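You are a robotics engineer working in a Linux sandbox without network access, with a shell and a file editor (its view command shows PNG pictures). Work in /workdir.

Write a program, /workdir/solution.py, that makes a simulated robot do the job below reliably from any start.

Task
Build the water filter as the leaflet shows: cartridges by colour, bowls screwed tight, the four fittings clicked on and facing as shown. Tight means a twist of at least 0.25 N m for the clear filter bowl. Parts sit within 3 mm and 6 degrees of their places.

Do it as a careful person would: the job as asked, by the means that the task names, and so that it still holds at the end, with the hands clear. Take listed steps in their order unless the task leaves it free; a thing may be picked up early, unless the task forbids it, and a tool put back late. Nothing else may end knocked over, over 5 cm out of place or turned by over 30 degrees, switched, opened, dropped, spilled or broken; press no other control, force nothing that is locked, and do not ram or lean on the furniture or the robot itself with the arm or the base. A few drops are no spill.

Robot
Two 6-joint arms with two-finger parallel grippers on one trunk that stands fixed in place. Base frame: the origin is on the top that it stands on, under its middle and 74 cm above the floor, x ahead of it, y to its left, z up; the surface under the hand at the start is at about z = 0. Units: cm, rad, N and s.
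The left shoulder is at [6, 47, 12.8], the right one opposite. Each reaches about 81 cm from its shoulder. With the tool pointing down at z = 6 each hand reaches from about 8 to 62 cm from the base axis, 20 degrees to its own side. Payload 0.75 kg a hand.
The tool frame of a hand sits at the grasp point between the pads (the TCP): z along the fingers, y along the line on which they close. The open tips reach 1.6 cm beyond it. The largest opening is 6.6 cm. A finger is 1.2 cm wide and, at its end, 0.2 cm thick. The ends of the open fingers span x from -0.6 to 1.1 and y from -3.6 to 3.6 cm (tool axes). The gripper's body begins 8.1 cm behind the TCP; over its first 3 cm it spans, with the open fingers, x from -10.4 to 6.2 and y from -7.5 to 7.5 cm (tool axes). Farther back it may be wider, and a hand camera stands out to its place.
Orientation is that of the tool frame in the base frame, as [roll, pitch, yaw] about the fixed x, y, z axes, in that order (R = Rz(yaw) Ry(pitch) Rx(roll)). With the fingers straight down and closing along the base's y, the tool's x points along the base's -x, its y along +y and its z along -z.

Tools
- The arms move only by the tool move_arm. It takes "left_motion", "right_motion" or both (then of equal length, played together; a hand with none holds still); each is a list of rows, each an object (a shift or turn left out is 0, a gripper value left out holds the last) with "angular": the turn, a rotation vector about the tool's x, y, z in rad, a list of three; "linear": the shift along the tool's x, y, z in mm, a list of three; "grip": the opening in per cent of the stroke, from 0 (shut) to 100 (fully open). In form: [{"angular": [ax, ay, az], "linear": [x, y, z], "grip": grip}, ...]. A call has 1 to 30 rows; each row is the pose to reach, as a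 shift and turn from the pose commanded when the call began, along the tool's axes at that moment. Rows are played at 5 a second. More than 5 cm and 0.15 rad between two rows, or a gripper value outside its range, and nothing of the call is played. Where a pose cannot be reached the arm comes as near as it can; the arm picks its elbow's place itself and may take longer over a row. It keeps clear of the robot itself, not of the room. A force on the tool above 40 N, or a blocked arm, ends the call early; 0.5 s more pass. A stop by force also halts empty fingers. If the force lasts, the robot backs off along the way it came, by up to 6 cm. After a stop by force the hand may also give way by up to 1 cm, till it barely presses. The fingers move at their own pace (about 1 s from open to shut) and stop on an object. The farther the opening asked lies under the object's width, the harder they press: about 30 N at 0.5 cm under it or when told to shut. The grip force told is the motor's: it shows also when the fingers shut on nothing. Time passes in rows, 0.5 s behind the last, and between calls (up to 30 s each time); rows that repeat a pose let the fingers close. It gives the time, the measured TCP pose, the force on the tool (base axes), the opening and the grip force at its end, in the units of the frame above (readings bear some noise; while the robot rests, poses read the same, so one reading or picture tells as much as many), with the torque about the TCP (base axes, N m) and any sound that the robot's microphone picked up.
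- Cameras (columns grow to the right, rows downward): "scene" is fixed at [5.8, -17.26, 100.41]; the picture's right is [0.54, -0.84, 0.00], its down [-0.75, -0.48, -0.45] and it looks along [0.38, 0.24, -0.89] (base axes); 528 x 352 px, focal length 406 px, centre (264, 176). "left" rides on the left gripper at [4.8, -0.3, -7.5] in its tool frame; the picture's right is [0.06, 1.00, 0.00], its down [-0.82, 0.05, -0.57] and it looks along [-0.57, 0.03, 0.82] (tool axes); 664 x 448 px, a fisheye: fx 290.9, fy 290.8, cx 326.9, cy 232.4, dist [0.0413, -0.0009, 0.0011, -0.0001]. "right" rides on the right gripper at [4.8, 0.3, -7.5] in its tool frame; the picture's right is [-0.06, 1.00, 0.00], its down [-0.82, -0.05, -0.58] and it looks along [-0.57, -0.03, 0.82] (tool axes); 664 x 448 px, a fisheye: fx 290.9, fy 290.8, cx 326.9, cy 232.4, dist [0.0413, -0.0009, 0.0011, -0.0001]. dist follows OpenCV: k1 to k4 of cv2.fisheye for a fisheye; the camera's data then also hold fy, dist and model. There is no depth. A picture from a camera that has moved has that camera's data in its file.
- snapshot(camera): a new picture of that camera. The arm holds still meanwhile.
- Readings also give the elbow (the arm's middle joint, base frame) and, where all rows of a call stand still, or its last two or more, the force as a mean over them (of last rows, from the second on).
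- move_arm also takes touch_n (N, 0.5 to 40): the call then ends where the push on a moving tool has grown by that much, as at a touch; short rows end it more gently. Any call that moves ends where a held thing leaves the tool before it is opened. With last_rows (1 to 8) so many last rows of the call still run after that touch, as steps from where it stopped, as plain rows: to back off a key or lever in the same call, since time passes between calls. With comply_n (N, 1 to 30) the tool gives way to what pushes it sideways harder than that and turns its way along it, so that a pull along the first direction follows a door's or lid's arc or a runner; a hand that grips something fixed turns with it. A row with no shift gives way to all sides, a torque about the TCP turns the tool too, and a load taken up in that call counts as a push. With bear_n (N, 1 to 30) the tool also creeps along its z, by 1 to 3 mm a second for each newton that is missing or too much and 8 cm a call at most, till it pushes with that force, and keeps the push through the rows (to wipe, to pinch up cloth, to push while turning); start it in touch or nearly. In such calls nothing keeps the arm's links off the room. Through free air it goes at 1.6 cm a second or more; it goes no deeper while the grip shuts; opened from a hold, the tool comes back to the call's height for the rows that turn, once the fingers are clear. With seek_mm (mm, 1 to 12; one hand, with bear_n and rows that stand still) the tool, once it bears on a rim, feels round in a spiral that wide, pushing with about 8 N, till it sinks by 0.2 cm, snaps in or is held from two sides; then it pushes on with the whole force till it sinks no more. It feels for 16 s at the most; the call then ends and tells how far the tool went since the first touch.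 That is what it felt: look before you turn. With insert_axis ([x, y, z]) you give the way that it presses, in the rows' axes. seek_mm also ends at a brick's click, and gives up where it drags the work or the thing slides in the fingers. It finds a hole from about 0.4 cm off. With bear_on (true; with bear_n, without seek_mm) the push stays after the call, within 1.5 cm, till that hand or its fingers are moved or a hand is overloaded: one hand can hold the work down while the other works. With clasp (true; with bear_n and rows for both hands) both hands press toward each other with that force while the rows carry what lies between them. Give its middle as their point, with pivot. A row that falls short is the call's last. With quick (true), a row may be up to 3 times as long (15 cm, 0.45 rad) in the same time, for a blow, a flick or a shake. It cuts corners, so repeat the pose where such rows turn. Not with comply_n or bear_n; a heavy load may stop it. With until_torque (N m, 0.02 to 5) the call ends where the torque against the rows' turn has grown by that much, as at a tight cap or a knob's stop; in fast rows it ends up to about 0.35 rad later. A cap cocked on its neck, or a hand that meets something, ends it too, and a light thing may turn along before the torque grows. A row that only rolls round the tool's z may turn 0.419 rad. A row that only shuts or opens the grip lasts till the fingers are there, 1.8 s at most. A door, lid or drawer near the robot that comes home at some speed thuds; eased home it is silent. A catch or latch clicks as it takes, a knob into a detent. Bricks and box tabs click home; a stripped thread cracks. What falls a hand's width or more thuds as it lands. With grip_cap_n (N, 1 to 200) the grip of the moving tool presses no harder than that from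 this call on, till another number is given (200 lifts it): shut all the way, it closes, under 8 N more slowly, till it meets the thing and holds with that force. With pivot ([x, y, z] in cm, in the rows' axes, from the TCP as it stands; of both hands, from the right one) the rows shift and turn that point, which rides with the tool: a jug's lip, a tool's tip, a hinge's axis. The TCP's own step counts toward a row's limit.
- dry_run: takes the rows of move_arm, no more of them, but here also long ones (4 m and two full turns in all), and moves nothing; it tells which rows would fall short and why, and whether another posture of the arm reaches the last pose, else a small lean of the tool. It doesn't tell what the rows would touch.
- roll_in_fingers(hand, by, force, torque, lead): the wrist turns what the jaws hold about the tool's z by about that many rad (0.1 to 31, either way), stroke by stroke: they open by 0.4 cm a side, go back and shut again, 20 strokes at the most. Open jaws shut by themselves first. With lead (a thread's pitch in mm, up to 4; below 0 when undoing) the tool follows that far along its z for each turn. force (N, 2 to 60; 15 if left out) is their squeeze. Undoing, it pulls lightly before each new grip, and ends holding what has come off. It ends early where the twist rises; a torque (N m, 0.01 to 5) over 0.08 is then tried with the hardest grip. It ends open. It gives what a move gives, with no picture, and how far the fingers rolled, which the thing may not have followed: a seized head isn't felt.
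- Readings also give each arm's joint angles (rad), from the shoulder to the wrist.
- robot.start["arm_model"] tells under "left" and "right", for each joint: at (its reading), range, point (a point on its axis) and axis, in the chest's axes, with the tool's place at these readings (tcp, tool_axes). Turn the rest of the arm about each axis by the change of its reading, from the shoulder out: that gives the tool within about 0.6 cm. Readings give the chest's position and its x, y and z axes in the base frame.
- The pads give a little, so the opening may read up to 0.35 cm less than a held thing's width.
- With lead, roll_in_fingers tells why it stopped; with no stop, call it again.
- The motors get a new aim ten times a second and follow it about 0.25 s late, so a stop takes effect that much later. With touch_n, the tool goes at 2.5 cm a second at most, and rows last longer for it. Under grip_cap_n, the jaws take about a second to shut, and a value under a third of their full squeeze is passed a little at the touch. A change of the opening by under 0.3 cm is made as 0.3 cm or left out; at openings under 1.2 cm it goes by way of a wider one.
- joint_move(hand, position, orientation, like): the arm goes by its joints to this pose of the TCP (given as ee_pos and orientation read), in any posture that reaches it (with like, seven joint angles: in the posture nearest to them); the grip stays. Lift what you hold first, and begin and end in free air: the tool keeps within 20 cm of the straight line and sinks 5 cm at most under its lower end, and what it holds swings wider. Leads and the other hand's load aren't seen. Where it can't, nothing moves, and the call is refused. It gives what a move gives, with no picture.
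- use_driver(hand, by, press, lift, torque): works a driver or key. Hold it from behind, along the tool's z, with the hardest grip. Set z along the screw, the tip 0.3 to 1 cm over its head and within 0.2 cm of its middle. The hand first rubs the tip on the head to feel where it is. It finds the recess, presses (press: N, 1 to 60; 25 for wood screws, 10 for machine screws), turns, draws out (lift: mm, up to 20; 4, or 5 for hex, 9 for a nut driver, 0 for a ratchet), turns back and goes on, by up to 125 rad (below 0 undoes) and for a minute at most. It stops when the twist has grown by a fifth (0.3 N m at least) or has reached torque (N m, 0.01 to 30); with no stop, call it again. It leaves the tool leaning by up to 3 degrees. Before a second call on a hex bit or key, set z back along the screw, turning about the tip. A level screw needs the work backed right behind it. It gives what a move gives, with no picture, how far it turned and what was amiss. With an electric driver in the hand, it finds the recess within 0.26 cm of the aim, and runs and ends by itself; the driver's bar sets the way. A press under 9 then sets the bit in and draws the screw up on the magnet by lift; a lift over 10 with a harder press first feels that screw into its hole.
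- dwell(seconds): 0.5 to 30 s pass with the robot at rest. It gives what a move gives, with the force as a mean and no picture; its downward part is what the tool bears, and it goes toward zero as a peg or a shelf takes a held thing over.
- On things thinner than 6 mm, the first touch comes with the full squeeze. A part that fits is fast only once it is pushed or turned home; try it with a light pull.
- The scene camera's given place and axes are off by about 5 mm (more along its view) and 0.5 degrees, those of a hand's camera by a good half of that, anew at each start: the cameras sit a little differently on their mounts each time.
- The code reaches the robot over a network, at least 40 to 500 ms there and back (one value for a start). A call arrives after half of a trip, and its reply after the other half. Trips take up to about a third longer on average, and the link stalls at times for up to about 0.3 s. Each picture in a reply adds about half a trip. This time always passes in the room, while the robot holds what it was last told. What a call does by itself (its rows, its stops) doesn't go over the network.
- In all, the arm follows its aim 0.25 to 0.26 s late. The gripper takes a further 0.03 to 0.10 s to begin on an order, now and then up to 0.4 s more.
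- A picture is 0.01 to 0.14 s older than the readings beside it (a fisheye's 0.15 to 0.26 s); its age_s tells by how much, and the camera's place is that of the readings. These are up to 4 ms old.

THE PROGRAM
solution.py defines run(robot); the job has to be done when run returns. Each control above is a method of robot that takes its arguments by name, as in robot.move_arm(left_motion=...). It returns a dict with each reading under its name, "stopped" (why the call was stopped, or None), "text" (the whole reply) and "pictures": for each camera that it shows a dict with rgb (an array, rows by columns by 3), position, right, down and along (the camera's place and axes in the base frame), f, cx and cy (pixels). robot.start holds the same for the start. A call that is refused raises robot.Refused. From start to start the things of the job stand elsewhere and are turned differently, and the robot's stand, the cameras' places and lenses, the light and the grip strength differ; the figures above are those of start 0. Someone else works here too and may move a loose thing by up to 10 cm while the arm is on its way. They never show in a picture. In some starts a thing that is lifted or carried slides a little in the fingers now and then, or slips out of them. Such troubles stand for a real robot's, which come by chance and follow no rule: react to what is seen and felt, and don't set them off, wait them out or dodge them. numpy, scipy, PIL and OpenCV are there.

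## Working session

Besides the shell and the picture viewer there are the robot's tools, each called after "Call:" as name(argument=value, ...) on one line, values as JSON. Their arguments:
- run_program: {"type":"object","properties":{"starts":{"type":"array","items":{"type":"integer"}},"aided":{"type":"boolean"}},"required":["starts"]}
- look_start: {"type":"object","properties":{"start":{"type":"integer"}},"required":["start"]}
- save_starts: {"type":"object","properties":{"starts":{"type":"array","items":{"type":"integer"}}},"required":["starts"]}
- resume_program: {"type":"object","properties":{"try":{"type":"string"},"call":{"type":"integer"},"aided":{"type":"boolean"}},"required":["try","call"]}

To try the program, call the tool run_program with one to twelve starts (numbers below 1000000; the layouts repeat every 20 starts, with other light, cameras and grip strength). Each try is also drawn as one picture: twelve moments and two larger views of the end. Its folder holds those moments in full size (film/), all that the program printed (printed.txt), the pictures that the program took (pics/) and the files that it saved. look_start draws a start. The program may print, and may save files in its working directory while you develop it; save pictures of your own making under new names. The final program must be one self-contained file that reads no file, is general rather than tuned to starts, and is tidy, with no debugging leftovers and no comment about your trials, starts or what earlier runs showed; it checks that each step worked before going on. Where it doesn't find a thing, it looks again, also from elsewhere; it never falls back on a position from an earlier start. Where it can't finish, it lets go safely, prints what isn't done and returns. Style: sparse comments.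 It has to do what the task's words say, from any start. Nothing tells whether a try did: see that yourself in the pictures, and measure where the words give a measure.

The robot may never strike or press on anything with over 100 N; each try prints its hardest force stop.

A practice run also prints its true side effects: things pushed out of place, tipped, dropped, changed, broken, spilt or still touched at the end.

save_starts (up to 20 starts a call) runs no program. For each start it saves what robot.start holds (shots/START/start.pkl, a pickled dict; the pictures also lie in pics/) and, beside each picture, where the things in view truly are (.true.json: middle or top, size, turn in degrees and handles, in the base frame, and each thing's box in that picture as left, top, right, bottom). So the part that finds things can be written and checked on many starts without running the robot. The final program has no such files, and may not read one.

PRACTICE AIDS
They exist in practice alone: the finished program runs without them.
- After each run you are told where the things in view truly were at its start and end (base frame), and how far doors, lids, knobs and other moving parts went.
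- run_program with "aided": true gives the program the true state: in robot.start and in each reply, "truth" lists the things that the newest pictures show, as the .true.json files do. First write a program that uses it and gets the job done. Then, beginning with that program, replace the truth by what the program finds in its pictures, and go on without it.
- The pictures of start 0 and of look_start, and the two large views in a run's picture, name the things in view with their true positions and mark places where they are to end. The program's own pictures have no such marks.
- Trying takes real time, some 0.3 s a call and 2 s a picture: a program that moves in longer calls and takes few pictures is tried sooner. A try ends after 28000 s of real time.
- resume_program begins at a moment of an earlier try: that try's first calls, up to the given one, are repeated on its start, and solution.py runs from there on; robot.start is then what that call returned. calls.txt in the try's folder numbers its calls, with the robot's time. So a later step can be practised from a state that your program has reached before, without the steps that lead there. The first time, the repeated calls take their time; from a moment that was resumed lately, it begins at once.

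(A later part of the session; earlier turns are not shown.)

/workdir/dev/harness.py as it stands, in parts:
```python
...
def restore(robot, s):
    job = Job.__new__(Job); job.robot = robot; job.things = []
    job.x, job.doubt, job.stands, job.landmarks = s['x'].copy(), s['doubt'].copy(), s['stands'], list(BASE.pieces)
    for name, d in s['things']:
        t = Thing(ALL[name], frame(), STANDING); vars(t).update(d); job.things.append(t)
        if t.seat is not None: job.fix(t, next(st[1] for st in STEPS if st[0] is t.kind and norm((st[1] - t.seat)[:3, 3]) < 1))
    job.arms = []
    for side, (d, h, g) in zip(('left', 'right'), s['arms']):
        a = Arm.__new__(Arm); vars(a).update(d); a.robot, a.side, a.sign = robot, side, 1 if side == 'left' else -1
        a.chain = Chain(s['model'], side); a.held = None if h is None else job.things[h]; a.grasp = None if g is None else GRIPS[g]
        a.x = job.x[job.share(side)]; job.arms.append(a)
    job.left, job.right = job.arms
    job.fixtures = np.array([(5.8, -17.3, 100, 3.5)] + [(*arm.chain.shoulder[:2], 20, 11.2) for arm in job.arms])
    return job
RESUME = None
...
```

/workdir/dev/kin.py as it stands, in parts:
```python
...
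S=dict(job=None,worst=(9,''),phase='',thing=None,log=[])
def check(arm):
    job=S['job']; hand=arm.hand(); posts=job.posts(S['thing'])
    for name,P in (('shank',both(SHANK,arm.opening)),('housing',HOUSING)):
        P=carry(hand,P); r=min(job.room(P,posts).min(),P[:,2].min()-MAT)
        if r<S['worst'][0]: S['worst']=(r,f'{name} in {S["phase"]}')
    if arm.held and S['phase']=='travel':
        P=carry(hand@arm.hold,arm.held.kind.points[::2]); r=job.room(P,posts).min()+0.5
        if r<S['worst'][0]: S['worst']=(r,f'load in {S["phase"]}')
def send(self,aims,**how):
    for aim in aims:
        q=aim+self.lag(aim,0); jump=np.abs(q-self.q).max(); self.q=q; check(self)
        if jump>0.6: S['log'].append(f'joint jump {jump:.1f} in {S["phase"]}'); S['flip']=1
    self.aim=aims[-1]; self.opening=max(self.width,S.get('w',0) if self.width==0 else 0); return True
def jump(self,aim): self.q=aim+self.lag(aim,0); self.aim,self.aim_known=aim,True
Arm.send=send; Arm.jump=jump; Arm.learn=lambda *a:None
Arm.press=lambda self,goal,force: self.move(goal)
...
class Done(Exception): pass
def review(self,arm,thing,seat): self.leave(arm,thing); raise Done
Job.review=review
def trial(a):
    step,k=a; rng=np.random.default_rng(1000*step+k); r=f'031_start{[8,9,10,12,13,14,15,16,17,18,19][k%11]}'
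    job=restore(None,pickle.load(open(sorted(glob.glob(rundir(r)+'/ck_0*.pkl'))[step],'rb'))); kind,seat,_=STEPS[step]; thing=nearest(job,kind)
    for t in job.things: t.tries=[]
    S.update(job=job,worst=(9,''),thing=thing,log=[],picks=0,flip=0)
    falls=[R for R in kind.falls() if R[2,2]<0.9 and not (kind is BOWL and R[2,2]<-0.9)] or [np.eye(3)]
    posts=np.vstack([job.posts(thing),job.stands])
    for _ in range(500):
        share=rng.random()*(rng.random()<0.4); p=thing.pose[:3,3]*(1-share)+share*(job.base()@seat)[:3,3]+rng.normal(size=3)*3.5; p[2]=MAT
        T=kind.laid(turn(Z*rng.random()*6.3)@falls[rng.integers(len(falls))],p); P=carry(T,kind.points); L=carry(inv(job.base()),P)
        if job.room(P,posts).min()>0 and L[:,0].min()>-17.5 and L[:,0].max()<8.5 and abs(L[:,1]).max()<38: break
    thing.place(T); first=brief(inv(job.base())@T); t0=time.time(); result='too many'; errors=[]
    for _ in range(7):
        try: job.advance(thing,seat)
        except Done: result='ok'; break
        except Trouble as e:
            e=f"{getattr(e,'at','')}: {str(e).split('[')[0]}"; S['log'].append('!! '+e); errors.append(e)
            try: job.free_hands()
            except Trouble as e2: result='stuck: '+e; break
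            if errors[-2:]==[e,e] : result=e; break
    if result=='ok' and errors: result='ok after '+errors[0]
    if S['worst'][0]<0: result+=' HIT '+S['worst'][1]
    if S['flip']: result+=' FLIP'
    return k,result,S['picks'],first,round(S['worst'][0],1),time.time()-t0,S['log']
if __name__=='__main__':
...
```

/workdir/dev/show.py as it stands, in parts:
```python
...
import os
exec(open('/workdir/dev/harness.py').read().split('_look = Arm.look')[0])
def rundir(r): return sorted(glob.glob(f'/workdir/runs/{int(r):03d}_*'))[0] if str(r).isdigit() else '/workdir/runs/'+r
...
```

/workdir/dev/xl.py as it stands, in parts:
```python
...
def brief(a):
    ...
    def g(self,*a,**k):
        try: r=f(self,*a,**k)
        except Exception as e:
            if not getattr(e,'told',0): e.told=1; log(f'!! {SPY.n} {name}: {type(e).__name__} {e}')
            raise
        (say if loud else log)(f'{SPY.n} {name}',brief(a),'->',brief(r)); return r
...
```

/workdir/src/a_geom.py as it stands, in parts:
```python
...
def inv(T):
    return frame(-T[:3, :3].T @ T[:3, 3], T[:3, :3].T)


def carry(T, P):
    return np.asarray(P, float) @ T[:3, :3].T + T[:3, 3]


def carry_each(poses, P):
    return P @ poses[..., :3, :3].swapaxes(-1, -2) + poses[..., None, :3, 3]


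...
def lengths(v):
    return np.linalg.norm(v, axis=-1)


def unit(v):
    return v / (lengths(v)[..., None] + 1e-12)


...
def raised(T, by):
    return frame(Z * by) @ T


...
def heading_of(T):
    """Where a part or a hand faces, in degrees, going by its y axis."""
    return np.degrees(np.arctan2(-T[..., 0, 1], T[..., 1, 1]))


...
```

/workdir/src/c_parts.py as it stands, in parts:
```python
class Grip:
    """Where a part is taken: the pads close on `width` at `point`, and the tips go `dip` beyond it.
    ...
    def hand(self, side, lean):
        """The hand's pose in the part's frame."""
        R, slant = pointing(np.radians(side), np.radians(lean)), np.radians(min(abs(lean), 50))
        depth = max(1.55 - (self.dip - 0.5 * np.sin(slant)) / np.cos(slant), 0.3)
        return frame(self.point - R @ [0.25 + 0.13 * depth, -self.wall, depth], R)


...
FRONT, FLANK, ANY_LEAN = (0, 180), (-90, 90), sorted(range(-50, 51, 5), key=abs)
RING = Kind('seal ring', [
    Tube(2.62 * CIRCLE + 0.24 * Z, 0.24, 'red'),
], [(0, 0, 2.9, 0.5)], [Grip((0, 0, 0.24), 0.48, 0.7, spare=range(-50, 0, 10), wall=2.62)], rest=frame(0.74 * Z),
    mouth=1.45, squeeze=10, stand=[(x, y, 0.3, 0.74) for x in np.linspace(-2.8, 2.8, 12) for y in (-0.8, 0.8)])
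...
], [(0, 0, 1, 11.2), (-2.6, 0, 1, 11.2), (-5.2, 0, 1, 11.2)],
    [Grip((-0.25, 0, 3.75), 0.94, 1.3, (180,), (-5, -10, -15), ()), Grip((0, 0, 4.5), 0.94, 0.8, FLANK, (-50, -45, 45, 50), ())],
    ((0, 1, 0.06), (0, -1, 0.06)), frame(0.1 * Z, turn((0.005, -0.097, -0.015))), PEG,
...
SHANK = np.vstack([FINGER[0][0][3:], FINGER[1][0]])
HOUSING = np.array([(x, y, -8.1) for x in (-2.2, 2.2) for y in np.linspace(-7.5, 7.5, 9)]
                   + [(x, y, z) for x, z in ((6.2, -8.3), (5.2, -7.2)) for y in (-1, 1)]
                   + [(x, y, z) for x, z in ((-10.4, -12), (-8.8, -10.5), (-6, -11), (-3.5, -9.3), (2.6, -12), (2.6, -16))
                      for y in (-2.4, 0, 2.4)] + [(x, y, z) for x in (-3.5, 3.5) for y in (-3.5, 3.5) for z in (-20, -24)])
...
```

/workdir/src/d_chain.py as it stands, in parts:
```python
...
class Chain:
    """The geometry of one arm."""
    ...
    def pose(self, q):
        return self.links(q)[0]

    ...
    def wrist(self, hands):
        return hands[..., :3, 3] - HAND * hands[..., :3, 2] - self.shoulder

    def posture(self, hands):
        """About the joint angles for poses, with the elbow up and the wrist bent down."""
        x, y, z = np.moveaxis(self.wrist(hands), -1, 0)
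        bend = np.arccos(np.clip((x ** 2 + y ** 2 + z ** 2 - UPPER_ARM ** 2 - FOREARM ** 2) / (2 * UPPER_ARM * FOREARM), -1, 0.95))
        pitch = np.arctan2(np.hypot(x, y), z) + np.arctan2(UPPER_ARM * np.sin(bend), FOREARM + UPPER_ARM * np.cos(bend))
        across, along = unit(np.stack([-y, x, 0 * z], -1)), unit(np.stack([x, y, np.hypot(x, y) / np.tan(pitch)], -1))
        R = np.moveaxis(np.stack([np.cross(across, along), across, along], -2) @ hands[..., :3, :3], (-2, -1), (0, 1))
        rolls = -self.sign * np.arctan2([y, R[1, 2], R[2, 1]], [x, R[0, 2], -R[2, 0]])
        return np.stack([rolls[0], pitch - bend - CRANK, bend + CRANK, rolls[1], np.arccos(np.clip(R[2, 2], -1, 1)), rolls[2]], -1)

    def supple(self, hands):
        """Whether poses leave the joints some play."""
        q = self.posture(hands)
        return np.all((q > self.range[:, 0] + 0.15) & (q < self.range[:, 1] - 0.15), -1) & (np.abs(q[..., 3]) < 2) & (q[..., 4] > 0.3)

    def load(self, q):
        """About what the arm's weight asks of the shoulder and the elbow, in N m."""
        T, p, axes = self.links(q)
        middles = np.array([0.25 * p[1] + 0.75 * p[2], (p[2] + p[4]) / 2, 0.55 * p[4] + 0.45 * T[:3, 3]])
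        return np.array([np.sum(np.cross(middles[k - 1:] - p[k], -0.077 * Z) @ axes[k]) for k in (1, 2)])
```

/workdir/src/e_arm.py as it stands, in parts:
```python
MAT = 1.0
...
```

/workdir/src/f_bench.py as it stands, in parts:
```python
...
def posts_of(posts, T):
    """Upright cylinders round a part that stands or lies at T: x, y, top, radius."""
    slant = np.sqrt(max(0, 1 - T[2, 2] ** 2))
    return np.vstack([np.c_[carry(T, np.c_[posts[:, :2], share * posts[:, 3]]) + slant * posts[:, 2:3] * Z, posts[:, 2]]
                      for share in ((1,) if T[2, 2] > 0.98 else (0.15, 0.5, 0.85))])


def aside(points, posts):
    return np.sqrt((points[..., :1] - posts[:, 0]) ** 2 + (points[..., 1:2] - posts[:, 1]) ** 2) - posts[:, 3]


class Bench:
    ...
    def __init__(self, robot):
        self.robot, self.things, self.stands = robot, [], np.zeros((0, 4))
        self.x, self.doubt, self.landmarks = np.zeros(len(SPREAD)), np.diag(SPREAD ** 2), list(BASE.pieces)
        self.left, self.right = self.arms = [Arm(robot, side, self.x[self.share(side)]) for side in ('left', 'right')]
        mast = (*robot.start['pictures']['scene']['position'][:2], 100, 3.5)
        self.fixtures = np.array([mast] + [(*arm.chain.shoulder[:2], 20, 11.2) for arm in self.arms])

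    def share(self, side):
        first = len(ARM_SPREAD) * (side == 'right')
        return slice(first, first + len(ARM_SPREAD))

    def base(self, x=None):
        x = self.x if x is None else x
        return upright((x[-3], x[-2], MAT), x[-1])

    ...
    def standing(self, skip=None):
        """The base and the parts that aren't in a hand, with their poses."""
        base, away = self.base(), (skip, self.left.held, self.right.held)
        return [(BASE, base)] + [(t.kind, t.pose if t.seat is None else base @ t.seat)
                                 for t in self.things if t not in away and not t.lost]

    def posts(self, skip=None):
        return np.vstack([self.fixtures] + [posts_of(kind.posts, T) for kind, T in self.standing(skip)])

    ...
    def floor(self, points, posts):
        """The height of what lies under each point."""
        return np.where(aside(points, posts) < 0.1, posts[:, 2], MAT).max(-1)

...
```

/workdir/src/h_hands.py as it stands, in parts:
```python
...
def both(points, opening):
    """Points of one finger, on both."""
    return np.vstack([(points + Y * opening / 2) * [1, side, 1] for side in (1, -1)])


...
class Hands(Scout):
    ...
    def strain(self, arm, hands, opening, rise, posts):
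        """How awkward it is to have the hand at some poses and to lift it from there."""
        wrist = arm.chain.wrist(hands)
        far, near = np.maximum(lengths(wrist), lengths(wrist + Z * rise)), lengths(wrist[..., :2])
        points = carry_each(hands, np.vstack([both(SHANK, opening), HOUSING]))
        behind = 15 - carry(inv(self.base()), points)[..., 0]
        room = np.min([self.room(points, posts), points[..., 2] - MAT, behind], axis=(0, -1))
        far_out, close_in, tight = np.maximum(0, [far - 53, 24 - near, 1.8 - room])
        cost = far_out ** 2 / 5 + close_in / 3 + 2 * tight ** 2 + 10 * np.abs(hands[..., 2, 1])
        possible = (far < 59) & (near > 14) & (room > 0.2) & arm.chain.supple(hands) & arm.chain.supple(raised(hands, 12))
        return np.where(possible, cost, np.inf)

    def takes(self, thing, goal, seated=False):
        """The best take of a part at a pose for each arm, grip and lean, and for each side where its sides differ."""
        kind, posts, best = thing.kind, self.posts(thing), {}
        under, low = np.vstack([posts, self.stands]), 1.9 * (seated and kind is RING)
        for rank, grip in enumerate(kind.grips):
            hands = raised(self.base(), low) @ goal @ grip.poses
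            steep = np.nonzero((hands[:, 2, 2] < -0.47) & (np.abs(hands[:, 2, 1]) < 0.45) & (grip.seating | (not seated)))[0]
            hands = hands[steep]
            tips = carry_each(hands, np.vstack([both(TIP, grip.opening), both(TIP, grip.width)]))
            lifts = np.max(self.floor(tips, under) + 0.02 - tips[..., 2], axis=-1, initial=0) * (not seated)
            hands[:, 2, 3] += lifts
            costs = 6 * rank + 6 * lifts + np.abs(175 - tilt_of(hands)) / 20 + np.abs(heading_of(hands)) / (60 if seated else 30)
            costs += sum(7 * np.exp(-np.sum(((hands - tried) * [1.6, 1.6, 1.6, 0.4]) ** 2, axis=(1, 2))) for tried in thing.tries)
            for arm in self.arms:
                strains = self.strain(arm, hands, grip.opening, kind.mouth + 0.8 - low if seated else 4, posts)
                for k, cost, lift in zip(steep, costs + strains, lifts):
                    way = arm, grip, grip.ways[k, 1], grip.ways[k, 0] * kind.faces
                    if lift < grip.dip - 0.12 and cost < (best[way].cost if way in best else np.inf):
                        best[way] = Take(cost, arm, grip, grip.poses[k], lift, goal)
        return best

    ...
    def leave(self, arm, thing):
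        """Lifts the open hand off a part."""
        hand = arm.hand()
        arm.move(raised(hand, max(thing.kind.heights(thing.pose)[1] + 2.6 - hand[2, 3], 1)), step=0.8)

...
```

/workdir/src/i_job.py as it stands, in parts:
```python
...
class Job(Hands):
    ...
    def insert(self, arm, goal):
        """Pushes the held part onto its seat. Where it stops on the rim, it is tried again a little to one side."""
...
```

View /workdir/v/a.png

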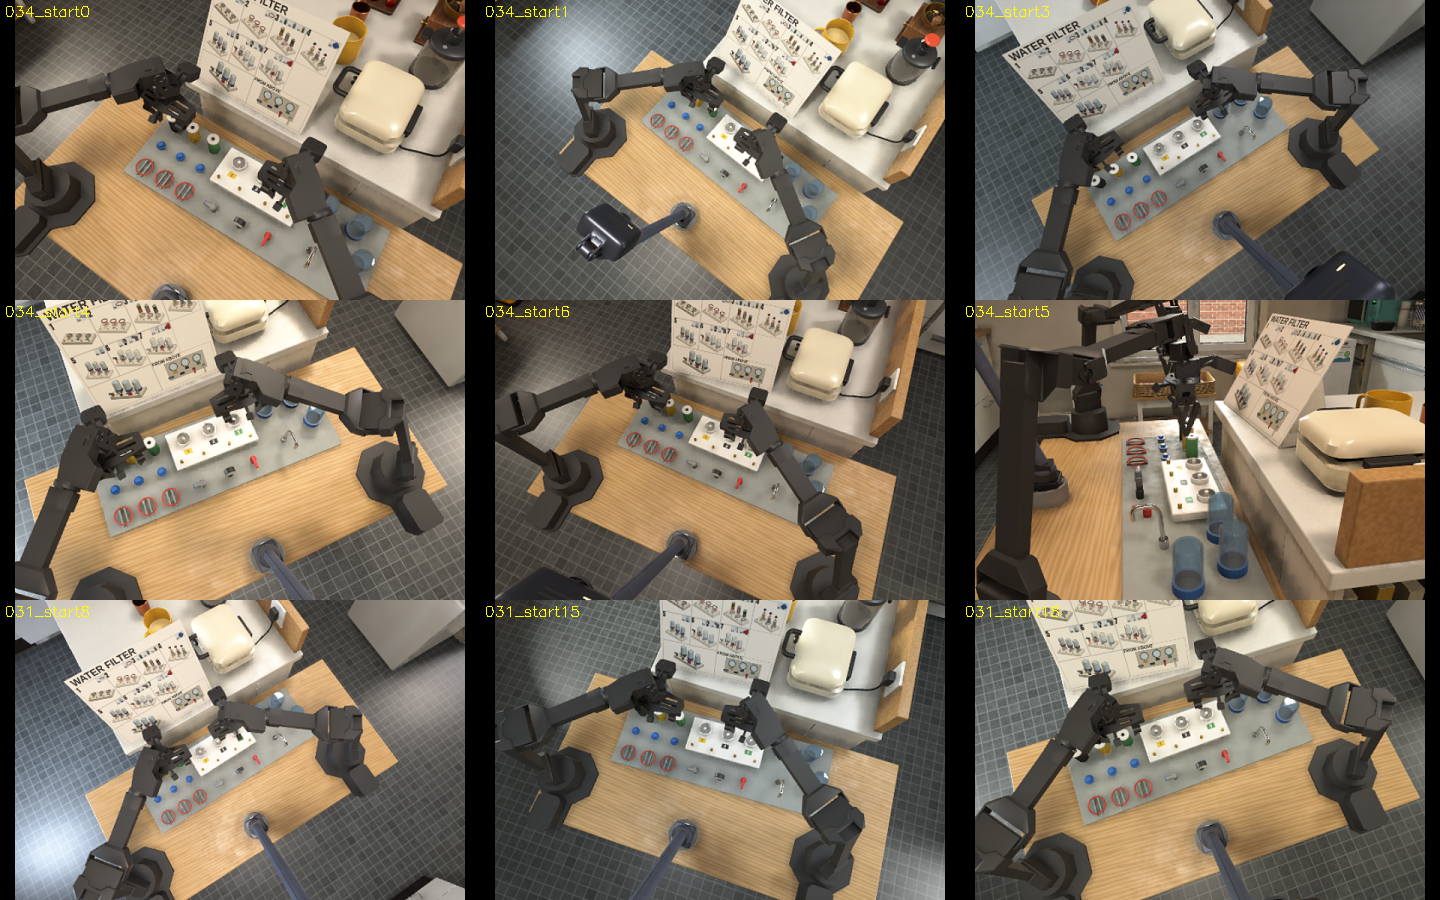

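```bash
cd /workdir && cat > /tmp/ed.py <<'E'
def sub(f,a,b,count=1):
    s=open(f).read(); assert a in s,(f,a); open(f,'w').write(s.replace(a,b,count))
def cut(f,a,b,new):
    s=open(f).read(); i=s.index(a); j=s.index(b,i); open(f,'w').write(s[:i]+new+s[j:])
E
python3 - <<'E'
exec(open('/tmp/ed.py').read())
f='src/f_bench.py'
cut(f,"        mast = (","    def share(","\n")
sub(f,"        return np.vstack([self.fixtures] + [posts_of(kind.posts, T) for kind, T in self.standing(skip)])",
"""        robot = [(0, 0, 100, 5)] + [(*arm.chain.shoulder[:2], 20, 11.2) for arm in self.arms]
        return np.vstack(robot + [posts_of(kind.posts, T) for kind, T in self.standing(skip)])""")
cut('dev/harness.py',"    job.fixtures","    return job","")
sub('src/d_chain.py',"""        across, along = unit(np.stack([-y, x, 0 * z], -1)), unit(np.stack([x, y, np.hypot(x, y) / np.tan(pitch)], -1))
""","""        across = unit(np.stack([-y, x, 0 * z], -1))
        along = np.sin(pitch)[..., None] * np.cross(across, Z) + np.cos(pitch)[..., None] * Z
""")
f='src/h_hands.py'
cut(f,"        points = carry_each(hands, np.vstack([both(SHANK","    def takes(",'''        easy = (far < 59) & (near > 14) & arm.chain.supple(hands) & arm.chain.supple(raised(hands, 12))
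        points, room = carry_each(hands[easy], np.vstack([both(SHANK, opening), HOUSING])), np.zeros(np.shape(easy))
        behind = 15 - carry(inv(self.base()), points)[..., 0]
        room[easy] = np.min([self.room(points, posts), points[..., 2] - MAT, behind], axis=(0, -1))
        far_out, close_in, tight = np.maximum(0, [far - 53, 24 - near, 1.8 - room])
        return np.where(room > 0.2, far_out ** 2 / 5 + close_in / 3 + 2 * tight ** 2 + 10 * np.abs(hands[..., 2, 1]), np.inf)

''')
sub(f,"        under, low = np.vstack([posts, self.stands]), 1.9 * (seated and kind is RING)\n","""        under, low = np.vstack([posts, self.stands]), 1.9 * (seated and kind is RING)
        under = under[aside(carry(self.base() @ goal, kind.middle), under) < 10]
""")
sub('src/f_bench.py',"posts[:, 2], MAT).max(-1)","posts[:, 2], MAT).max(-1, initial=MAT)")
E
python3 - <<'E'
import sys; sys.path.insert(0,'/workdir/dev')
from show import *
import pickle
s=pickle.load(open('/workdir/shots/3/start.pkl','rb')); rng=np.random.default_rng(0)
for side in ('left','right'):
    c=Chain(s,side); Q=rng.uniform([-2,-1,0.7,-2,0.3,-3],[2,1,2.6,2,2,3],(200,6)); H=np.array([c.pose(q) for q in Q]); ok=lengths(c.wrist(H)[:,:2])>14
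    d=(c.posture(H)-Q); d=d[ok&(np.abs(d[:,0])<1)]; print(len(d),np.abs(d).max(0), c.posture(H[0]), c.supple(H[:0]).shape)
E
python3 dev/plans.py $(seq 0 19) > /tmp/plans_new.txt; python3 - <<'E'
import re
def read(f):
    out=[]
    for l in open(f):
        if l.startswith('start'): n=l.split()[1]; continue
        m=re.findall(r'<([\d.]+) (\w+) g(\d+) lean (\d+) side (-?\d+)',l); out.append((n,l.split('<')[0].strip(),[(float(x[0]),x[1],int(x[3]),int(x[4])) for x in m],re.findall(r'\((\w+ [-\d ]+)\)',l),l.split()[-1]))
    return out
for a,b in zip(read('/tmp/plans_old.txt'),read('/tmp/plans_new.txt')):
    if a[1]!=b[1] or a[3]!=b[3] or len(a[2])!=len(b[2]) or a[2][-1][1]!=b[2][-1][1] or abs(a[2][-1][2]-b[2][-1][2])>5 or abs(a[2][-1][0]-b[2][-1][0])>0.6 or 'VIA' in a[1]: print(a[:4],'\n   ',b[1:])
E
```

```text
165 [0.   0.   0.   0.01 0.   0.01] [ 0.56 -0.46  0.78 -1.94  1.69  2.48] (0,)
152 [0.   0.   0.01 0.01 0.   0.01] [-0.77 -0.25  2.02 -0.73  1.2   0.91] (0,)
('0', 'bowl 1 VIA', [(2.0, 'right', 20, 0), (3.0, 'left', 30, -20)], ['left 10 25 -105']) 
    ('bowl 1 VIA', [(15.5, 'right', 15, 0), (3.0, 'left', 30, -20)], ['left 10 25 -105'], '11.0s')
('1', 'bowl 1', [(6.8, 'right', 35, 0)], ['left 0 45 -85']) 
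    ('bowl 1', [(6.8, 'right', 35, 0)], ['left 0 65 -65'], '0.4s')
('2', 'bowl 1 VIA', [(2.3, 'right', 20, 0), (2.5, 'left', 25, -40)], ['left 0 40 -90']) 
    ('bowl 1 VIA', [(14.5, 'right', 20, 0), (2.5, 'left', 25, -20)], ['left 0 65 -65'], '10.5s')
('3', 'bowl 1', [(5.4, 'right', 35, 0)], ['left 0 45 -85']) 
    ('bowl 1', [(5.4, 'right', 35, 0)], ['left 0 65 -65'], '0.6s')
('4', 'bowl 1 VIA', [(0.6, 'right', 10, 0), (3.4, 'left', 30, -10)], ['left 0 45 -85']) 
    ('bowl 1 VIA', [(15.0, 'right', 25, 0), (2.5, 'left', 25, -30)], ['left 0 65 -65'], '11.2s')
('5', 'bowl 1', [(6.4, 'right', 35, 0)], ['left 0 40 -90']) 
    ('bowl 1', [(6.4, 'right', 35, 0)], ['left 0 65 -65'], '0.5s')
('6', 'bowl 1 VIA', [(0.6, 'right', 10, 0), (3.5, 'left', 30, -20)], ['left 0 45 -85']) 
    ('bowl 1 VIA', [(14.8, 'right', 20, 0), (2.5, 'left', 25, -30)], ['left 0 65 -65'], '10.9s')
('7', 'bowl 1', [(5.7, 'right', 35, 0)], ['left 0 40 -90']) 
    ('bowl 1', [(5.7, 'right', 35, 0)], ['left 0 65 -65'], '0.4s')
('8', 'bowl 1', [(4.9, 'right', 35, 0)], ['left 0 40 -90']) 
    ('bowl 1', [(4.9, 'right', 35, 0)], ['left 0 65 -65'], '0.6s')
('9', 'seal ring 1', [(7.3, 'left', 0, -60)], []) 
    ('seal ring 1', [(6.7, 'left', 10, -160)], [], '0.1s')
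('9', 'bowl 1 VIA', [(2.1, 'right', 20, 0), (0.7, 'left', 5, -30)], ['left 0 40 -90']) 
    ('bowl 1 VIA', [(8.8, 'right', 15, 0), (0.7, 'left', 5, -20)], ['left 0 65 -65'], '10.8s')
('10', 'bowl 1 VIA', [(0.6, 'right', 10, 0), (2.9, 'left', 25, -20)], ['left 0 45 -85']) 
    ('bowl 1 VIA', [(14.1, 'right', 25, 0), (2.1, 'left', 20, -30)], ['left 0 65 -65'], '10.5s')
('11', 'bowl 1 VIA', [(1.9, 'right', 20, 0), (2.8, 'left', 25, -20)], ['left 5 30 -100']) 
    ('bowl 1 VIA', [(14.8, 'right', 15, 0), (2.8, 'left', 25, -10)], ['left 5 30 -100'], '13.0s')
('12', 'bowl 1', [(5.9, 'right', 35, 0)], ['left 0 40 -90']) 
    ('bowl 1', [(5.9, 'right', 35, 0)], ['left 0 65 -65'], '0.4s')
('13', 'seal ring 1', [(6.9, 'left', 0, -60)], []) 
    ('seal ring 1', [(6.6, 'left', 10, -160)], [], '0.1s')
('13', 'bowl 1 VIA', [(2.2, 'right', 20, 0), (0.6, 'left', 5, -40)], ['left 0 45 -85']) 
    ('bowl 1 VIA', [(8.6, 'right', 20, 0), (0.6, 'left', 5, -20)], ['left 0 65 -65'], '11.9s')
('14', 'bowl 1 VIA', [(2.1, 'right', 20, 0), (3.0, 'left', 30, -30)], ['left 5 20 -110']) 
    ('bowl 1 VIA', [(15.8, 'right', 20, 0), (3.0, 'left', 30, -20)], ['left 5 20 -110'], '10.9s')
('15', 'bowl 1', [(5.6, 'right', 35, 0)], ['left 0 40 -90']) 
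    ('bowl 1', [(5.6, 'right', 35, 0)], ['left 0 65 -65'], '0.4s')
('16', 'bowl 1', [(5.6, 'right', 35, 0)], ['left 0 45 -85']) 
    ('bowl 1', [(5.6, 'right', 35, 0)], ['left 0 65 -65'], '0.4s')
('17', 'bowl 1', [(4.5, 'right', 35, 0)], ['left 0 40 -90']) 
    ('bowl 1', [(4.5, 'right', 35, 0)], ['left 0 65 -65'], '0.7s')
('18', 'bowl 1', [(6.3, 'right', 35, 0)], ['left 0 40 -90']) 
    ('bowl 1', [(6.3, 'right', 35, 0)], ['left 0 65 -65'], '0.6s')
('19', 'bowl 1 VIA', [(2.2, 'right', 20, 0), (3.1, 'left', 30, -30)], ['left 15 20 -110']) 
    ('bowl 1 VIA', [(16.2, 'right', 20, 0), (3.1, 'left', 30, -20)], ['left 15 20 -110'], '10.4s')
```

```bash
cd /workdir && python3 - <<'E'
exec(open('/tmp/ed.py').read())
f='dev/kin.py'
sub(f,"def review(self,arm,thing,seat): self.leave(arm,thing); raise Done","""def review(self,arm,thing,seat):
    self.leave(arm,thing)
    if not thing.kind.faces or abs(heading_of(seat))<5: raise Done""")
E
time python3 dev/kin.py 0,3,6,9,12,13,14,15 22 2>&1 | tail -60
```

```text
Still running in the background as job /tmp/bash_jobs.1000/f7ee4bc26ba8 (pid 10637).
```

```bash
cat /tmp/bash_jobs.1000/f7ee4bc26ba8/stdout /tmp/bash_jobs.1000/f7ee4bc26ba8/stderr
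```

```text
seal ring picks {1: 22} 0s
   15 ok 
   7 ok HIT shank in travel [6, 7, 14, 16, 17, 20, 21]
green cartridge picks {2: 20} 12s
   9 ok HIT load in travel [0, 1, 3, 6, 10, 12, 17, 19, 21]
   6 ok 
   4 ok HIT shank in pick [2, 7, 15, 20]
   2 : no hand can take the green cartridge to its place [11, 13]
   1 ok HIT shank in set_down [5]
end plug picks {1: 6, 3: 10, 2: 6} 30s
   16 ok 
   4 ok HIT load in travel [0, 3, 10, 14]
   1 ok HIT shank in set_down [11]
   1 ok HIT housing in pick [21]
bowl picks {2: 7, 3: 11} 17s
   17 ok 
   2 align: the bowl has slid too far in the fingers [1, 12]
   2 : no hand can take the bowl to its place [6, 8]
   1 ok HIT housing in pick [9]
gauge picks {1: 1, 2: 15, 3: 2} 6s
   11 ok 
   4 : no hand can take the gauge to its place [2, 15, 16, 17]
   3 ok HIT housing in set_down [3, 7, 10]
   3 ok HIT shank in pick [5, 11, 14]
   1 ok HIT shank in set_down [12]
inlet elbow picks {1: 6, 3: 3, 2: 10} 3s
   17 ok 
   3 : no hand can take the inlet elbow to its place [3, 4, 18]
   1 ok HIT housing in pick [11]
   1 ok HIT shank in pick [14]
lever picks {3: 5, 2: 8, 4: 3} 7s
   15 ok 
   6 : no hand can take the lever to its place [1, 3, 10, 16, 18, 19]
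   1 ok HIT housing in set_down [5]
spout picks {} 1s
   15 too many [0, 1, 3, 6, 8, 10, 11, 12, 13, 14, 15, 17, 18, 20, 21]
   7 : no hand can take the spout to its place [2, 4, 5, 7, 9, 16, 19]

real	14m24.726s
user	24m34.356s
sys	2m42.877s
```

```bash
cd /workdir && python3 dev/kin.py 15 0:1:2:4: -v 2>&1 | cut -c1-200; python3 dev/kin.py 0 6:7: -v | cut -c1-200;  python3 dev/kin.py 14 1:3:10:16:18:19:5: -v | cut -c1-200; python3 dev/kin.py 12 2:15:16:17:3:7:5: -v | cut -c1-200
```

```text
spout picks {} 1s
   2 too many [0, 1]
   2 : no hand can take the spout to its place [2, 4]
(0, 'too many', 1, '[ -6.81 -15.82   0.98]t87h-114', np.float64(1.0))
     pick spout[ 28.54 -20.86   1.98]t87h-113<43.5 right g13 lean 45 side 90 lift 0.00 to h-150 l45 goal [ -4.41 -11.6    2.6 ]t0h120>
(1, 'too many', 1, '[  1.22 -16.67   0.98]t87h94', np.float64(1.0))
     pick spout[ 32.48 -16.06   1.98]t87h95<46.6 right g13 lean 45 side 90 lift 0.00 to h-0 l45 goal [ -4.41 -11.6    2.6 ]t0h-90>
(2, ': no hand can take the spout to its place', 0, '[-10.4  -26.     0.98]t87h-32', np.float64(3.0))
     !! : no hand can take the spout to its place
     !! : no hand can take the spout to its place
(4, ': no hand can take the spout to its place', 0, '[ -8.78 -13.16   0.98]t87h58', np.float64(2.0))
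     !! : no hand can take the spout to its place
     !! : no hand can take the spout to its place
seal ring picks {1: 2} 0s
   2 ok HIT shank in travel [6, 7]
(6, 'ok HIT shank in travel', 1, '[-13.47   4.01   0.  ]t0h116', np.float64(-0.4))
     pick seal ring[21.08 -0.19  1.  ]t0h119<14.5 right g0 lean 5 side -70 lift 0.49 to h0 l5 goal [ 2.4 -8.6  2.6]t0h70>
(7, 'ok HIT shank in travel', 1, '[-13.41  13.73   0.  ]t0h-175', np.float64(-0.1))
     pick seal ring[19.68 10.25  1.  ]t0h-174<22.2 right g0 lean 30 side -150 lift 0.51 to h-0 l30 goal [ 2.4 -8.6  2.6]t0h150>
lever picks {4: 1} 7s
   6 : no hand can take the lever to its place [1, 3, 10, 16, 18, 19]
   1 ok HIT housing in set_down [5]
(1, ': no hand can take the lever to its place', 0, '[-7.93 -0.81  0.97]t90h58', np.float64(1.9))
     !! : no hand can take the lever to its place
     !! : no hand can take the lever to its place
(3, ': no hand can take the lever to its place', 0, '[-7.99 -7.28  0.97]t90h-39', np.float64(1.9))
     !! : no hand can take the lever to its place
     !! : no hand can take the lever to its place
(10, ': no hand can take the lever to its place', 0, '[-9.67  2.46  0.97]t90h-27', np.float64(2.0))
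     !! : no hand can take the lever to its place
     !! : no hand can take the lever to its place
(16, ': no hand can take the lever to its place', 0, '[ -3.54 -15.91   3.  ]t180h-23', np.float64(1.9))
     !! : no hand can take the lever to its place
     !! : no hand can take the lever to its place
(18, ': no hand can take the lever to its place', 0, '[ -8.32 -14.31   3.  ]t180h-178', np.float64(1.9))
     !! : no hand can take the lever to its place
     !! : no hand can take the lever to its place
(19, ': no hand can take the lever to its place', 0, '[-16.06  -7.31   0.97]t90h91', np.float64(2.0))
     !! : no hand can take the lever to its place
     !! : no hand can take the lever to its place
(5, 'ok HIT housing in set_down', 4, '[-15.42  -5.7    3.  ]t180h-112', np.float64(-0.1))
     pick lever[23.42 -6.96  4.  ]t180h-114<82.4 left g5 lean 130 side -0 lift 0.00 to h60 l50 goal [-14.11  11.95   3.  ]t180h60>
     pick lever[25.46 10.62  4.  ]t180h58<62.1 left g6 lean 130 side 90 lift 0.38 to h22 l41 goal [-11.66  12.45   0.97]t90h22>
     pick lever[27.92 11.02  1.98]t90h20<29.4 left g6 lean 40 side 90 lift 0.51 to h90 l40 goal [-12.79  -5.5    0.  ]t0h0>
     pick lever[26.06 -6.87  1.01]t0h-2<0.6 right g5 lean 5 side -0 lift 0.00 to h-0 l5 goal [-4.41 -4.3   2.6 ]t0h-0>
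gauge picks {2: 3} 7s
   4 : no hand can take the gauge to its place [2, 15, 16, 17]
   2 ok HIT housing in set_down [3, 7]
   1 ok HIT shank in pick [5]
(2, ': no hand can take the gauge to its place', 0, '[-9.67 -3.69  0.98]t90h-103', np.float64(4.8))
     !! : no hand can take the gauge to its place
     !! : no hand can take the gauge to its place
(15, ': no hand can take the gauge to its place', 0, '[-7.38  7.32  0.98]t90h-153', np.float64(5.1))
     !! : no hand can take the gauge to its place
     !! : no hand can take the gauge to its place
(16, ': no hand can take the gauge to its place', 0, '[-16.83   1.34   0.98]t90h-172', np.float64(5.0))
     !! : no hand can take the gauge to its place
     !! : no hand can take the gauge to its place
(17, ': no hand can take the gauge to its place', 0, '[-16.56   5.98   0.98]t90h69', np.float64(5.0))
     !! : no hand can take the gauge to its place
     !! : no hand can take the gauge to its place
(3, 'ok HIT housing in set_down', 2, '[-13.74  -2.56   0.96]t79h-56', np.float64(-0.5))
     pick gauge[21.71 -6.56  1.96]t79h-54<35.2 left g10 lean 50 side -90 lift 0.00 to h-90 l50 goal [-0. 29.  0.]t0h0>
     pick gauge[34.36 25.46  1.  ]t0h2<2.3 left g9 lean 10 side -0 lift 0.00 to h-0 l10 goal [-4.41  4.3   2.6 ]t0h-0>
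(7, 'ok HIT housing in set_down', 2, '[-14.99   4.67   0.98]t90h84', np.float64(-0.1))
     pick gauge[18.22  1.25  1.98]t90h84<23.2 right g9 lean 60 side -0 lift 0.45 to h-20 l60 goal [-10. -32.   0.]t0h-20>
     pick gauge[ 23.75 -35.34   1.  ]t0h-19<9.1 right g9 lean 5 side -0 lift 0.00 to h-0 l5 goal [-4.41  4.3   2.6 ]t0h-0>
(5, 'ok HIT shank in pick', 2, '[-11.69  -0.63   0.96]t79h128', np.float64(-0.1))
     pick gauge[27.36 -2.06  1.96]t79h125<35.7 left g10 lean 60 side 90 lift 0.00 to h90 l60 goal [-10.  14.   0.]t0h-0>
     pick gauge[29.65 12.49  1.  ]t0h-2<2.3 left g9 lean 10 side -0 lift 0.00 to h-0 l10 goal [-4.41  4.3   2.6 ]t0h-0>
```

```bash
cd /workdir && python3 - <<'E'
exec(open('/tmp/ed.py').read())
f='dev/kin.py'
cut(f,"def check(arm):","def send(","""def note(job,P,posts,name,extra=0):
    r=np.minimum(job.room(P,posts),P[:,2]-MAT)+extra; k=r.argmin()
    if r[k]<S['worst'][0]: S['worst']=(r[k],f'{name} in {S["phase"]}',P[k],posts[np.argmin([job.room(P[k],p[None]) for p in posts])],S['picks'])
def check(arm):
    job=S['job']; hand=arm.hand(); posts=job.posts(S['thing'])
    for name,P in (('shank',both(SHANK,arm.opening)),('housing',HOUSING)): note(job,carry(hand,P),posts,name)
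    if arm.held and S['phase']=='travel': note(job,carry(hand@arm.hold,arm.held.kind.points[::2]),posts,'load',0.5)
""")
sub(f,"    for aim in aims:\n        q=aim","    self.opening=max(self.width,S.get('w',0) if self.width==0 else 0)\n    for aim in aims:\n        q=aim")
sub(f,"    for t in job.things: t.tries=[]","    for t in job.things: t.tries=[]\n    job.left.snapped=job.right.snapped=False")
sub(f,"round(S['worst'][0],1),time","(round(float(S['worst'][0]),1),*S['worst'][1:]),time")
sub('src/c_parts.py',"Grip((0, 0, 4.5), 0.94, 0.8, FLANK, (-50, -45, 45, 50), ())],","\n     Grip((0, 0, 4.5), 0.94, 0.8, FLANK, (-50, -45, 45, 50), [*range(-130, -30, 10), *range(40, 131, 10)])],")
sub('src/c_parts.py',"()), \n","()),\n")
E
python3 dev/kin.py 12 3:7:5:11:14: -v | cut -c1-200;  python3 dev/kin.py 3 0:1:2:7:5:11:13: -v | cut -c1-200
```

```text
gauge picks {2: 4, 3: 1} 5s
   3 ok HIT shank in pick [5, 11, 14]
   2 ok HIT housing in set_down [3, 7]
(3, 'ok HIT housing in set_down', 2, '[-13.74  -2.56   0.96]t79h-56', (-0.5, 'housing in set_down', array([37.06,  9.17,  3.1 ]), array([38.48,  7.59,  3.6 ,  3.4 ]), 1))
     pick gauge[21.71 -6.56  1.96]t79h-54<35.2 left g10 lean 50 side -90 lift 0.00 to h-90 l50 goal [-0. 29.  0.]t0h0>
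     pick gauge[34.36 25.46  1.  ]t0h2<2.3 left g9 lean 10 side -0 lift 0.00 to h-0 l10 goal [-4.41  4.3   2.6 ]t0h-0>
(7, 'ok HIT housing in set_down', 2, '[-14.99   4.67   0.98]t90h84', (-0.1, 'housing in set_down', array([ 40.21, -38.65,   0.92]), array([ 22.49, -25.1 ,  12.33,   1.  ]), 1))
     pick gauge[18.22  1.25  1.98]t90h84<23.2 right g9 lean 60 side -0 lift 0.45 to h-20 l60 goal [-10. -32.   0.]t0h-20>
     pick gauge[ 23.75 -35.34   1.  ]t0h-19<9.1 right g9 lean 5 side -0 lift 0.00 to h-0 l5 goal [-4.41  4.3   2.6 ]t0h-0>
(5, 'ok HIT shank in pick', 2, '[-11.69  -0.63   0.96]t79h128', (-0.1, 'shank in pick', array([33.36,  0.36,  3.48]), array([35.66,  0.43,  3.6 ,  3.4 ]), 1))
     pick gauge[27.36 -2.06  1.96]t79h125<35.7 left g10 lean 60 side 90 lift 0.00 to h90 l60 goal [-10.  14.   0.]t0h-0>
     pick gauge[29.65 12.49  1.  ]t0h-2<2.3 left g9 lean 10 side -0 lift 0.00 to h-0 l10 goal [-4.41  4.3   2.6 ]t0h-0>
(11, 'ok HIT shank in pick', 3, '[-10.61  -1.42   0.98]t90h110', (-0.1, 'shank in pick', array([29.33, -6.3 ,  3.55]), array([31.63, -7.19,  3.6 ,  3.4 ]), 1))
     pick gauge[24.51 -6.53  1.98]t90h111<40.5 right g9 lean 110 side 180 lift 0.44 to h-80 l20 goal [-10.47 -29.35   0.98]t90h100>
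     pick gauge[ 25.11 -34.45   1.98]t90h101<18.8 right g9 lean 40 side -0 lift 0.27 to h-0 l40 goal [-10. -32.   0.]t0h-0>
     pick gauge[ 25.62 -37.1    1.  ]t0h1<5.3 right g9 lean 5 side -0 lift 0.00 to h-0 l5 goal [-4.41  4.3   2.6 ]t0h-0>
(14, 'ok HIT shank in pick', 2, '[-9.73  0.89  0.96]t79h55', (-0.2, 'shank in pick', array([22.21,  3.16,  3.96]), array([21.91,  3.8 ,  4.18,  1.  ]), 1))
     pick gauge[25.6  -2.97  1.96]t79h57<33.0 left g10 lean 60 side 90 lift 0.00 to h70 l60 goal [-0. 29.  0.]t0h-20>
     pick gauge[34.36 25.46  1.  ]t0h-18<3.9 left g9 lean 10 side -0 lift 0.00 to h-0 l10 goal [-4.41  4.3   2.6 ]t0h-0>
green cartridge picks {2: 5} 13s
   2 ok HIT load in travel [0, 1]
   2 ok HIT shank in pick [2, 7]
   2 : no hand can take the green cartridge to its place [11, 13]
   1 ok HIT shank in set_down [5]
(0, 'ok HIT load in travel', 2, '[ 3.6  14.81  1.84]t90h-70', (-0.4, 'load in travel', array([ 37.31, -14.93,   4.56]), array([ 37.66, -13.58,   5.5 ,   2.3 ]), 2))
     pick green cartridge[38.4   9.85  2.84]t90h-69<27.8 left g4 lean 110 side -0 lift 0.00 to h-0 l20 goal [ 4.91 19.    1.84]t90h-0>
     pick green cartridge[39.62 14.06  2.85]t90h1<39.4 left g4 lean 50 side -180 lift 0.00 to h-60 l50 goal [ 2.4 -8.6  2.6]t0h120>
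(1, 'ok HIT load in travel', 2, '[-0.93 19.53  1.84]t90h-171', (-0.3, 'load in travel', array([35.1 , -8.65,  4.53]), array([33.69, -8.17,  5.5 ,  2.3 ]), 2))
     pick green cartridge[30.14 19.93  2.84]t90h-171<30.5 left g4 lean 90 side -0 lift 0.00 to h-0 l0 goal [ 5.9  19.    1.84]t90h-0>
     pick green cartridge[36.98 19.45  2.85]t90h0<36.6 left g4 lean 50 side -180 lift 0.00 to h-20 l50 goal [ 2.4 -8.6  2.6]t0h160>
(2, 'ok HIT shank in pick', 2, '[ 5.24 20.92  1.84]t90h25', (-0.0, 'shank in pick', array([38.88, 14.65,  3.55]), array([36.38, 12.71,  3.6 ,  3.4 ]), 1))
     pick green cartridge[45.25 22.52  2.84]t90h24<21.6 left g4 lean 60 side -0 lift 0.00 to h140 l60 goal [-10.5  -5.5   0. ]t0h140>
     pick green cartridge[29.17 -3.69  1.01]t0h139<3.8 right g4 lean 15 side -140 lift 0.00 to h10 l15 goal [ 2.4 -8.6  2.6]t0h150>
(7, 'ok HIT shank in pick', 2, '[ 5.34 19.93  1.84]t90h43', (-0.2, 'shank in pick', array([29.14, 15.24,  3.32]), array([28.  , 15.04,  3.5 ,  1.5 ]), 1))
     pick green cartridge[38.48 16.66  2.84]t90h43<24.5 right g4 lean 40 side -160 lift 0.89 to h0 l40 goal [-10.5  -5.    0. ]t0h160>
     pick green cartridge[22.89 -8.43  1.01]t0h161<0.1 right g4 lean 5 side -160 lift 0.00 to h0 l5 goal [ 2.4 -8.6  2.6]t0h160>
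(5, 'ok HIT shank in set_down', 2, '[ 1.96 22.22  1.84]t90h66', (-0.4, 'shank in set_down', array([26.42, -1.47,  5.93]), array([26.72, -1.49,  6.34,  1.  ]), 1))
     pick green cartridge[42.19 20.09  2.84]t90h63<28.8 left g4 lean 50 side 170 lift 1.34 to h-40 l50 goal [-10.  -5.   0.]t0h150>
     pick green cartridge[28.93 -6.52  1.01]t0h147<0.5 right g4 lean 5 side -150 lift 0.00 to h-0 l5 goal [ 2.4 -8.6  2.6]t0h150>
(11, ': no hand can take the green cartridge to its place', 0, '[-1.85 18.91  1.84]t90h162', (4.3, 'shank in ', array([35.25,  4.67,  9.76]), array([37.32,  3.61,  5.5 ,  2.3 ]), 0))
     !! : no hand can take the green cartridge to its place
     !! : no hand can take the green cartridge to its place
(13, ': no hand can take the green cartridge to its place', 0, '[-3.   22.97  1.84]t90h163', (4.4, 'shank in ', array([40.66,  9.3 ,  9.92]), array([42.25, 10.24,  5.5 ,  2.3 ]), 0))
     !! : no hand can take the green cartridge to its place
     !! : no hand can take the green cartridge to its place
```

```bash
cd /workdir && cat > /tmp/d1.py <<'E'
import sys; sys.argv=['x']; __name__='k'
exec(open('/workdir/dev/kin.py').read())
_check=check
def check(arm):
    _check(arm)
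    if S['phase'] in WANT and arm.held: print(S['phase'],brief(arm.hand()),'part',brief(arm.hand()@arm.hold),np.round(arm.q,2),round(S['worst'][0],2))
WANT=('set_down',); print(trial((12,3))[:5])
WANT=('travel',); print(trial((3,0))[:5])
E
python3 /tmp/d1.py | cut -c1-170 | awk 'NR%2==0' | tail -90
```

```text
set_down [34.14 24.88  6.36]t129h-88 part [34.04 25.83  2.62]t2h2 [ 0.92  0.6   1.5  -0.46  1.77 -0.55] -0.39
set_down [34.12 24.92  5.34]t129h-88 part [34.02 25.86  1.6 ]t2h2 [ 0.92  0.62  1.5  -0.45  1.75 -0.53] -0.39
set_down [34.39 24.59  6.37]t130h-88 part [34.36 25.46  2.6 ]t0h2 [ 0.92  0.6   1.49 -0.46  1.75 -0.54] -0.39
set_down [34.11 24.92  4.54]t129h-88 part [34.01 25.86  0.8 ]t2h2 [ 0.92  0.64  1.51 -0.45  1.73 -0.52] -0.39
set_down [34.09 24.92  4.24]t129h-88 part [33.99 25.87  0.5 ]t2h2 [ 0.92  0.64  1.51 -0.45  1.73 -0.52] -0.39
set_down [34.38 24.59  5.26]t130h-88 part [34.36 25.46  1.5 ]t0h2 [ 0.92  0.62  1.5  -0.45  1.73 -0.53] -0.39
set_down [34.11 24.94  3.75]t129h-88 part [34.01 25.89  0.01]t2h2 [ 0.92  0.65  1.51 -0.45  1.72 -0.52] -0.5
set_down [34.39 24.59  4.76]t130h-88 part [34.36 25.46  1.  ]t0h2 [ 0.92  0.63  1.5  -0.45  1.72 -0.52] -0.5
travel [36.47 15.05  8.28]t162h-69 part [38.61  9.62  7.8 ]t92h-69 [ 0.87  0.55  1.29 -0.15  1.61 -0.24] 1.08
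travel [36.44 15.2  12.24]t162h-69 part [38.57  9.77 11.76]t92h-69 [ 0.87  0.51  1.22 -0.16  1.72 -0.25] 1.08
travel [36.43 15.31 14.92]t162h-69 part [38.57  9.88 14.44]t92h-69 [ 0.87  0.49  1.16 -0.16  1.8  -0.26] 1.08
travel [36.43 15.31 14.92]t162h-69 part [38.57  9.88 14.44]t92h-69 [ 0.87  0.49  1.16 -0.16  1.8  -0.26] 1.08
travel [36.19 15.44 14.39]t162h-66 part [38.56 10.1  13.91]t92h-66 [ 0.86  0.49  1.18 -0.14  1.79 -0.22] 1.08
travel [35.98 15.36 14.3 ]t162h-61 part [38.85 10.27 13.91]t92h-61 [ 0.85  0.48  1.19 -0.11  1.78 -0.13] 1.08
travel [35.65 15.23 14.2 ]t163h-52 part [39.26 10.62 13.9 ]t93h-52 [ 0.84  0.47  1.21 -0.07  1.76  0.01] 1.08
travel [35.21 15.03 14.12]t164h-40 part [39.68 11.25 13.89]t94h-40 [ 0.82  0.46  1.23 -0.01  1.74  0.2 ] 1.08
travel [34.74 14.78 14.11]t164h-27 part [39.94 12.1  13.87]t94h-27 [0.81 0.44 1.26 0.06 1.72 0.4 ] 1.08
travel [34.33 14.52 14.17]t163h-15 part [39.97 12.97 13.84]t93h-15 [0.79 0.43 1.28 0.12 1.69 0.59] 1.08
travel [34.04 14.32 14.27]t162h-6 part [39.84 13.65 13.82]t92h-6 [0.78 0.42 1.3  0.17 1.68 0.73] 1.08
travel [33.85 14.17 14.35]t161h-1 part [39.69 14.09 13.81]t91h-1 [0.77 0.41 1.31 0.2  1.67 0.82] 1.08
travel [33.78 14.13 11.09]t159h1 part [39.59 14.29 10.32]t89h1 [0.76 0.47 1.34 0.21 1.63 0.85] 1.08
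travel [33.68 14.19  7.73]t159h1 part [39.49 14.34  6.96]t89h1 [0.77 0.5  1.41 0.21 1.53 0.82] 1.08
travel [33.68 14.19  7.73]t159h1 part [39.49 14.34  6.96]t89h1 [0.77 0.5  1.41 0.21 1.53 0.82] 1.08
travel [33.15 13.66  7.89]t139h-179 part [39.77 13.81  7.46]t91h1 [ 1.17  0.2   2.01 -0.95  0.86 -1.25] 0.32
travel [33.15 13.8  11.84]t139h-179 part [39.77 13.96 11.4 ]t90h1 [ 1.17  0.12  1.96 -0.87  0.94 -1.38] 0.32
travel [33.16 13.9  14.51]t140h-178 part [39.77 14.07 14.06]t90h2 [ 1.17  0.08  1.92 -0.83  1.   -1.46] 0.32
travel [33.16 13.9  14.51]t140h-178 part [39.77 14.07 14.06]t90h2 [ 1.17  0.08  1.92 -0.83  1.   -1.46] 0.32
travel [33.28 13.09 12.8 ]t141h-177 part [39.87 13.43 12.19]t89h3 [ 1.17  0.13  1.9  -0.81  0.98 -1.42] 0.32
travel [33.44 11.68 12.76]t142h-173 part [39.99 12.41 11.96]t87h7 [ 1.17  0.15  1.86 -0.78  0.96 -1.34] 0.32
travel [33.66  9.82 12.78]t143h-167 part [40.09 11.02 11.67]t85h13 [ 1.16  0.19  1.8  -0.74  0.94 -1.23] 0.32
travel [33.97  7.34 13.23]t145h-158 part [40.15  9.1  11.6 ]t80h22 [ 1.16  0.23  1.72 -0.68  0.92 -1.1 ] 0.32
travel [34.38  4.26 13.89]t145h-146 part [40.11  6.57 11.47]t72h34 [ 1.15  0.28  1.62 -0.6   0.89 -0.94] 0.32
travel [34.89  0.81 14.68]t145h-128 part [39.92  3.45 11.25]t62h52 [ 1.15  0.34  1.5  -0.52  0.86 -0.74] 0.32
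travel [35.47 -2.68 15.45]t144h-108 part [39.57 -0.06 10.94]t50h72 [ 1.14  0.4   1.39 -0.43  0.82 -0.53] 0.32
travel [36.05 -5.85 15.99]t141h-90 part [39.14 -3.64 10.56]t37h90 [ 1.13  0.47  1.28 -0.35  0.78 -0.32] 0.32
travel [36.59 -8.47 16.22]t138h-77 part [38.74 -6.88 10.15]t26h103 [ 1.13  0.53  1.2  -0.29  0.73 -0.14] 0.32
travel [ 37.04 -10.45  16.21]t136h-69 part [38.41 -9.53  9.79]t16h111 [ 1.12  0.58  1.14 -0.24  0.68  0.01] 0.32
travel [ 37.39 -11.85  16.07]t133h-64 part [ 38.19 -11.52   9.5 ]t8h116 [ 1.12  0.61  1.1  -0.2   0.64  0.13] 0.32
travel [ 37.66 -12.88  16.13]t132h-60 part [ 38.03 -13.02   9.51]t3h120 [ 1.12  0.64  1.06 -0.17  0.61  0.21] 0.32
travel [ 37.68 -12.98  14.38]t132h-59 part [ 37.86 -13.21   7.75]t2h121 [ 1.11  0.66  1.09 -0.17  0.57  0.25] 0.32
travel [ 37.57 -12.92  11.23]t132h-59 part [ 37.75 -13.15   4.61]t2h121 [ 1.12  0.68  1.16 -0.2   0.48  0.28] -0.41
travel [ 37.57 -12.92  11.23]t132h-59 part [ 37.75 -13.15   4.61]t2h121 [ 1.12  0.68  1.16 -0.2   0.48  0.28] -0.41
(0, 'ok HIT load in travel', 2, '[ 3.6  14.81  1.84]t90h-70', (-0.4, 'load in travel', array([ 37.31, -14.93,   4.56]), array([ 37.66, -13.58,   5.5 ,   2.3 ]), 2))
```

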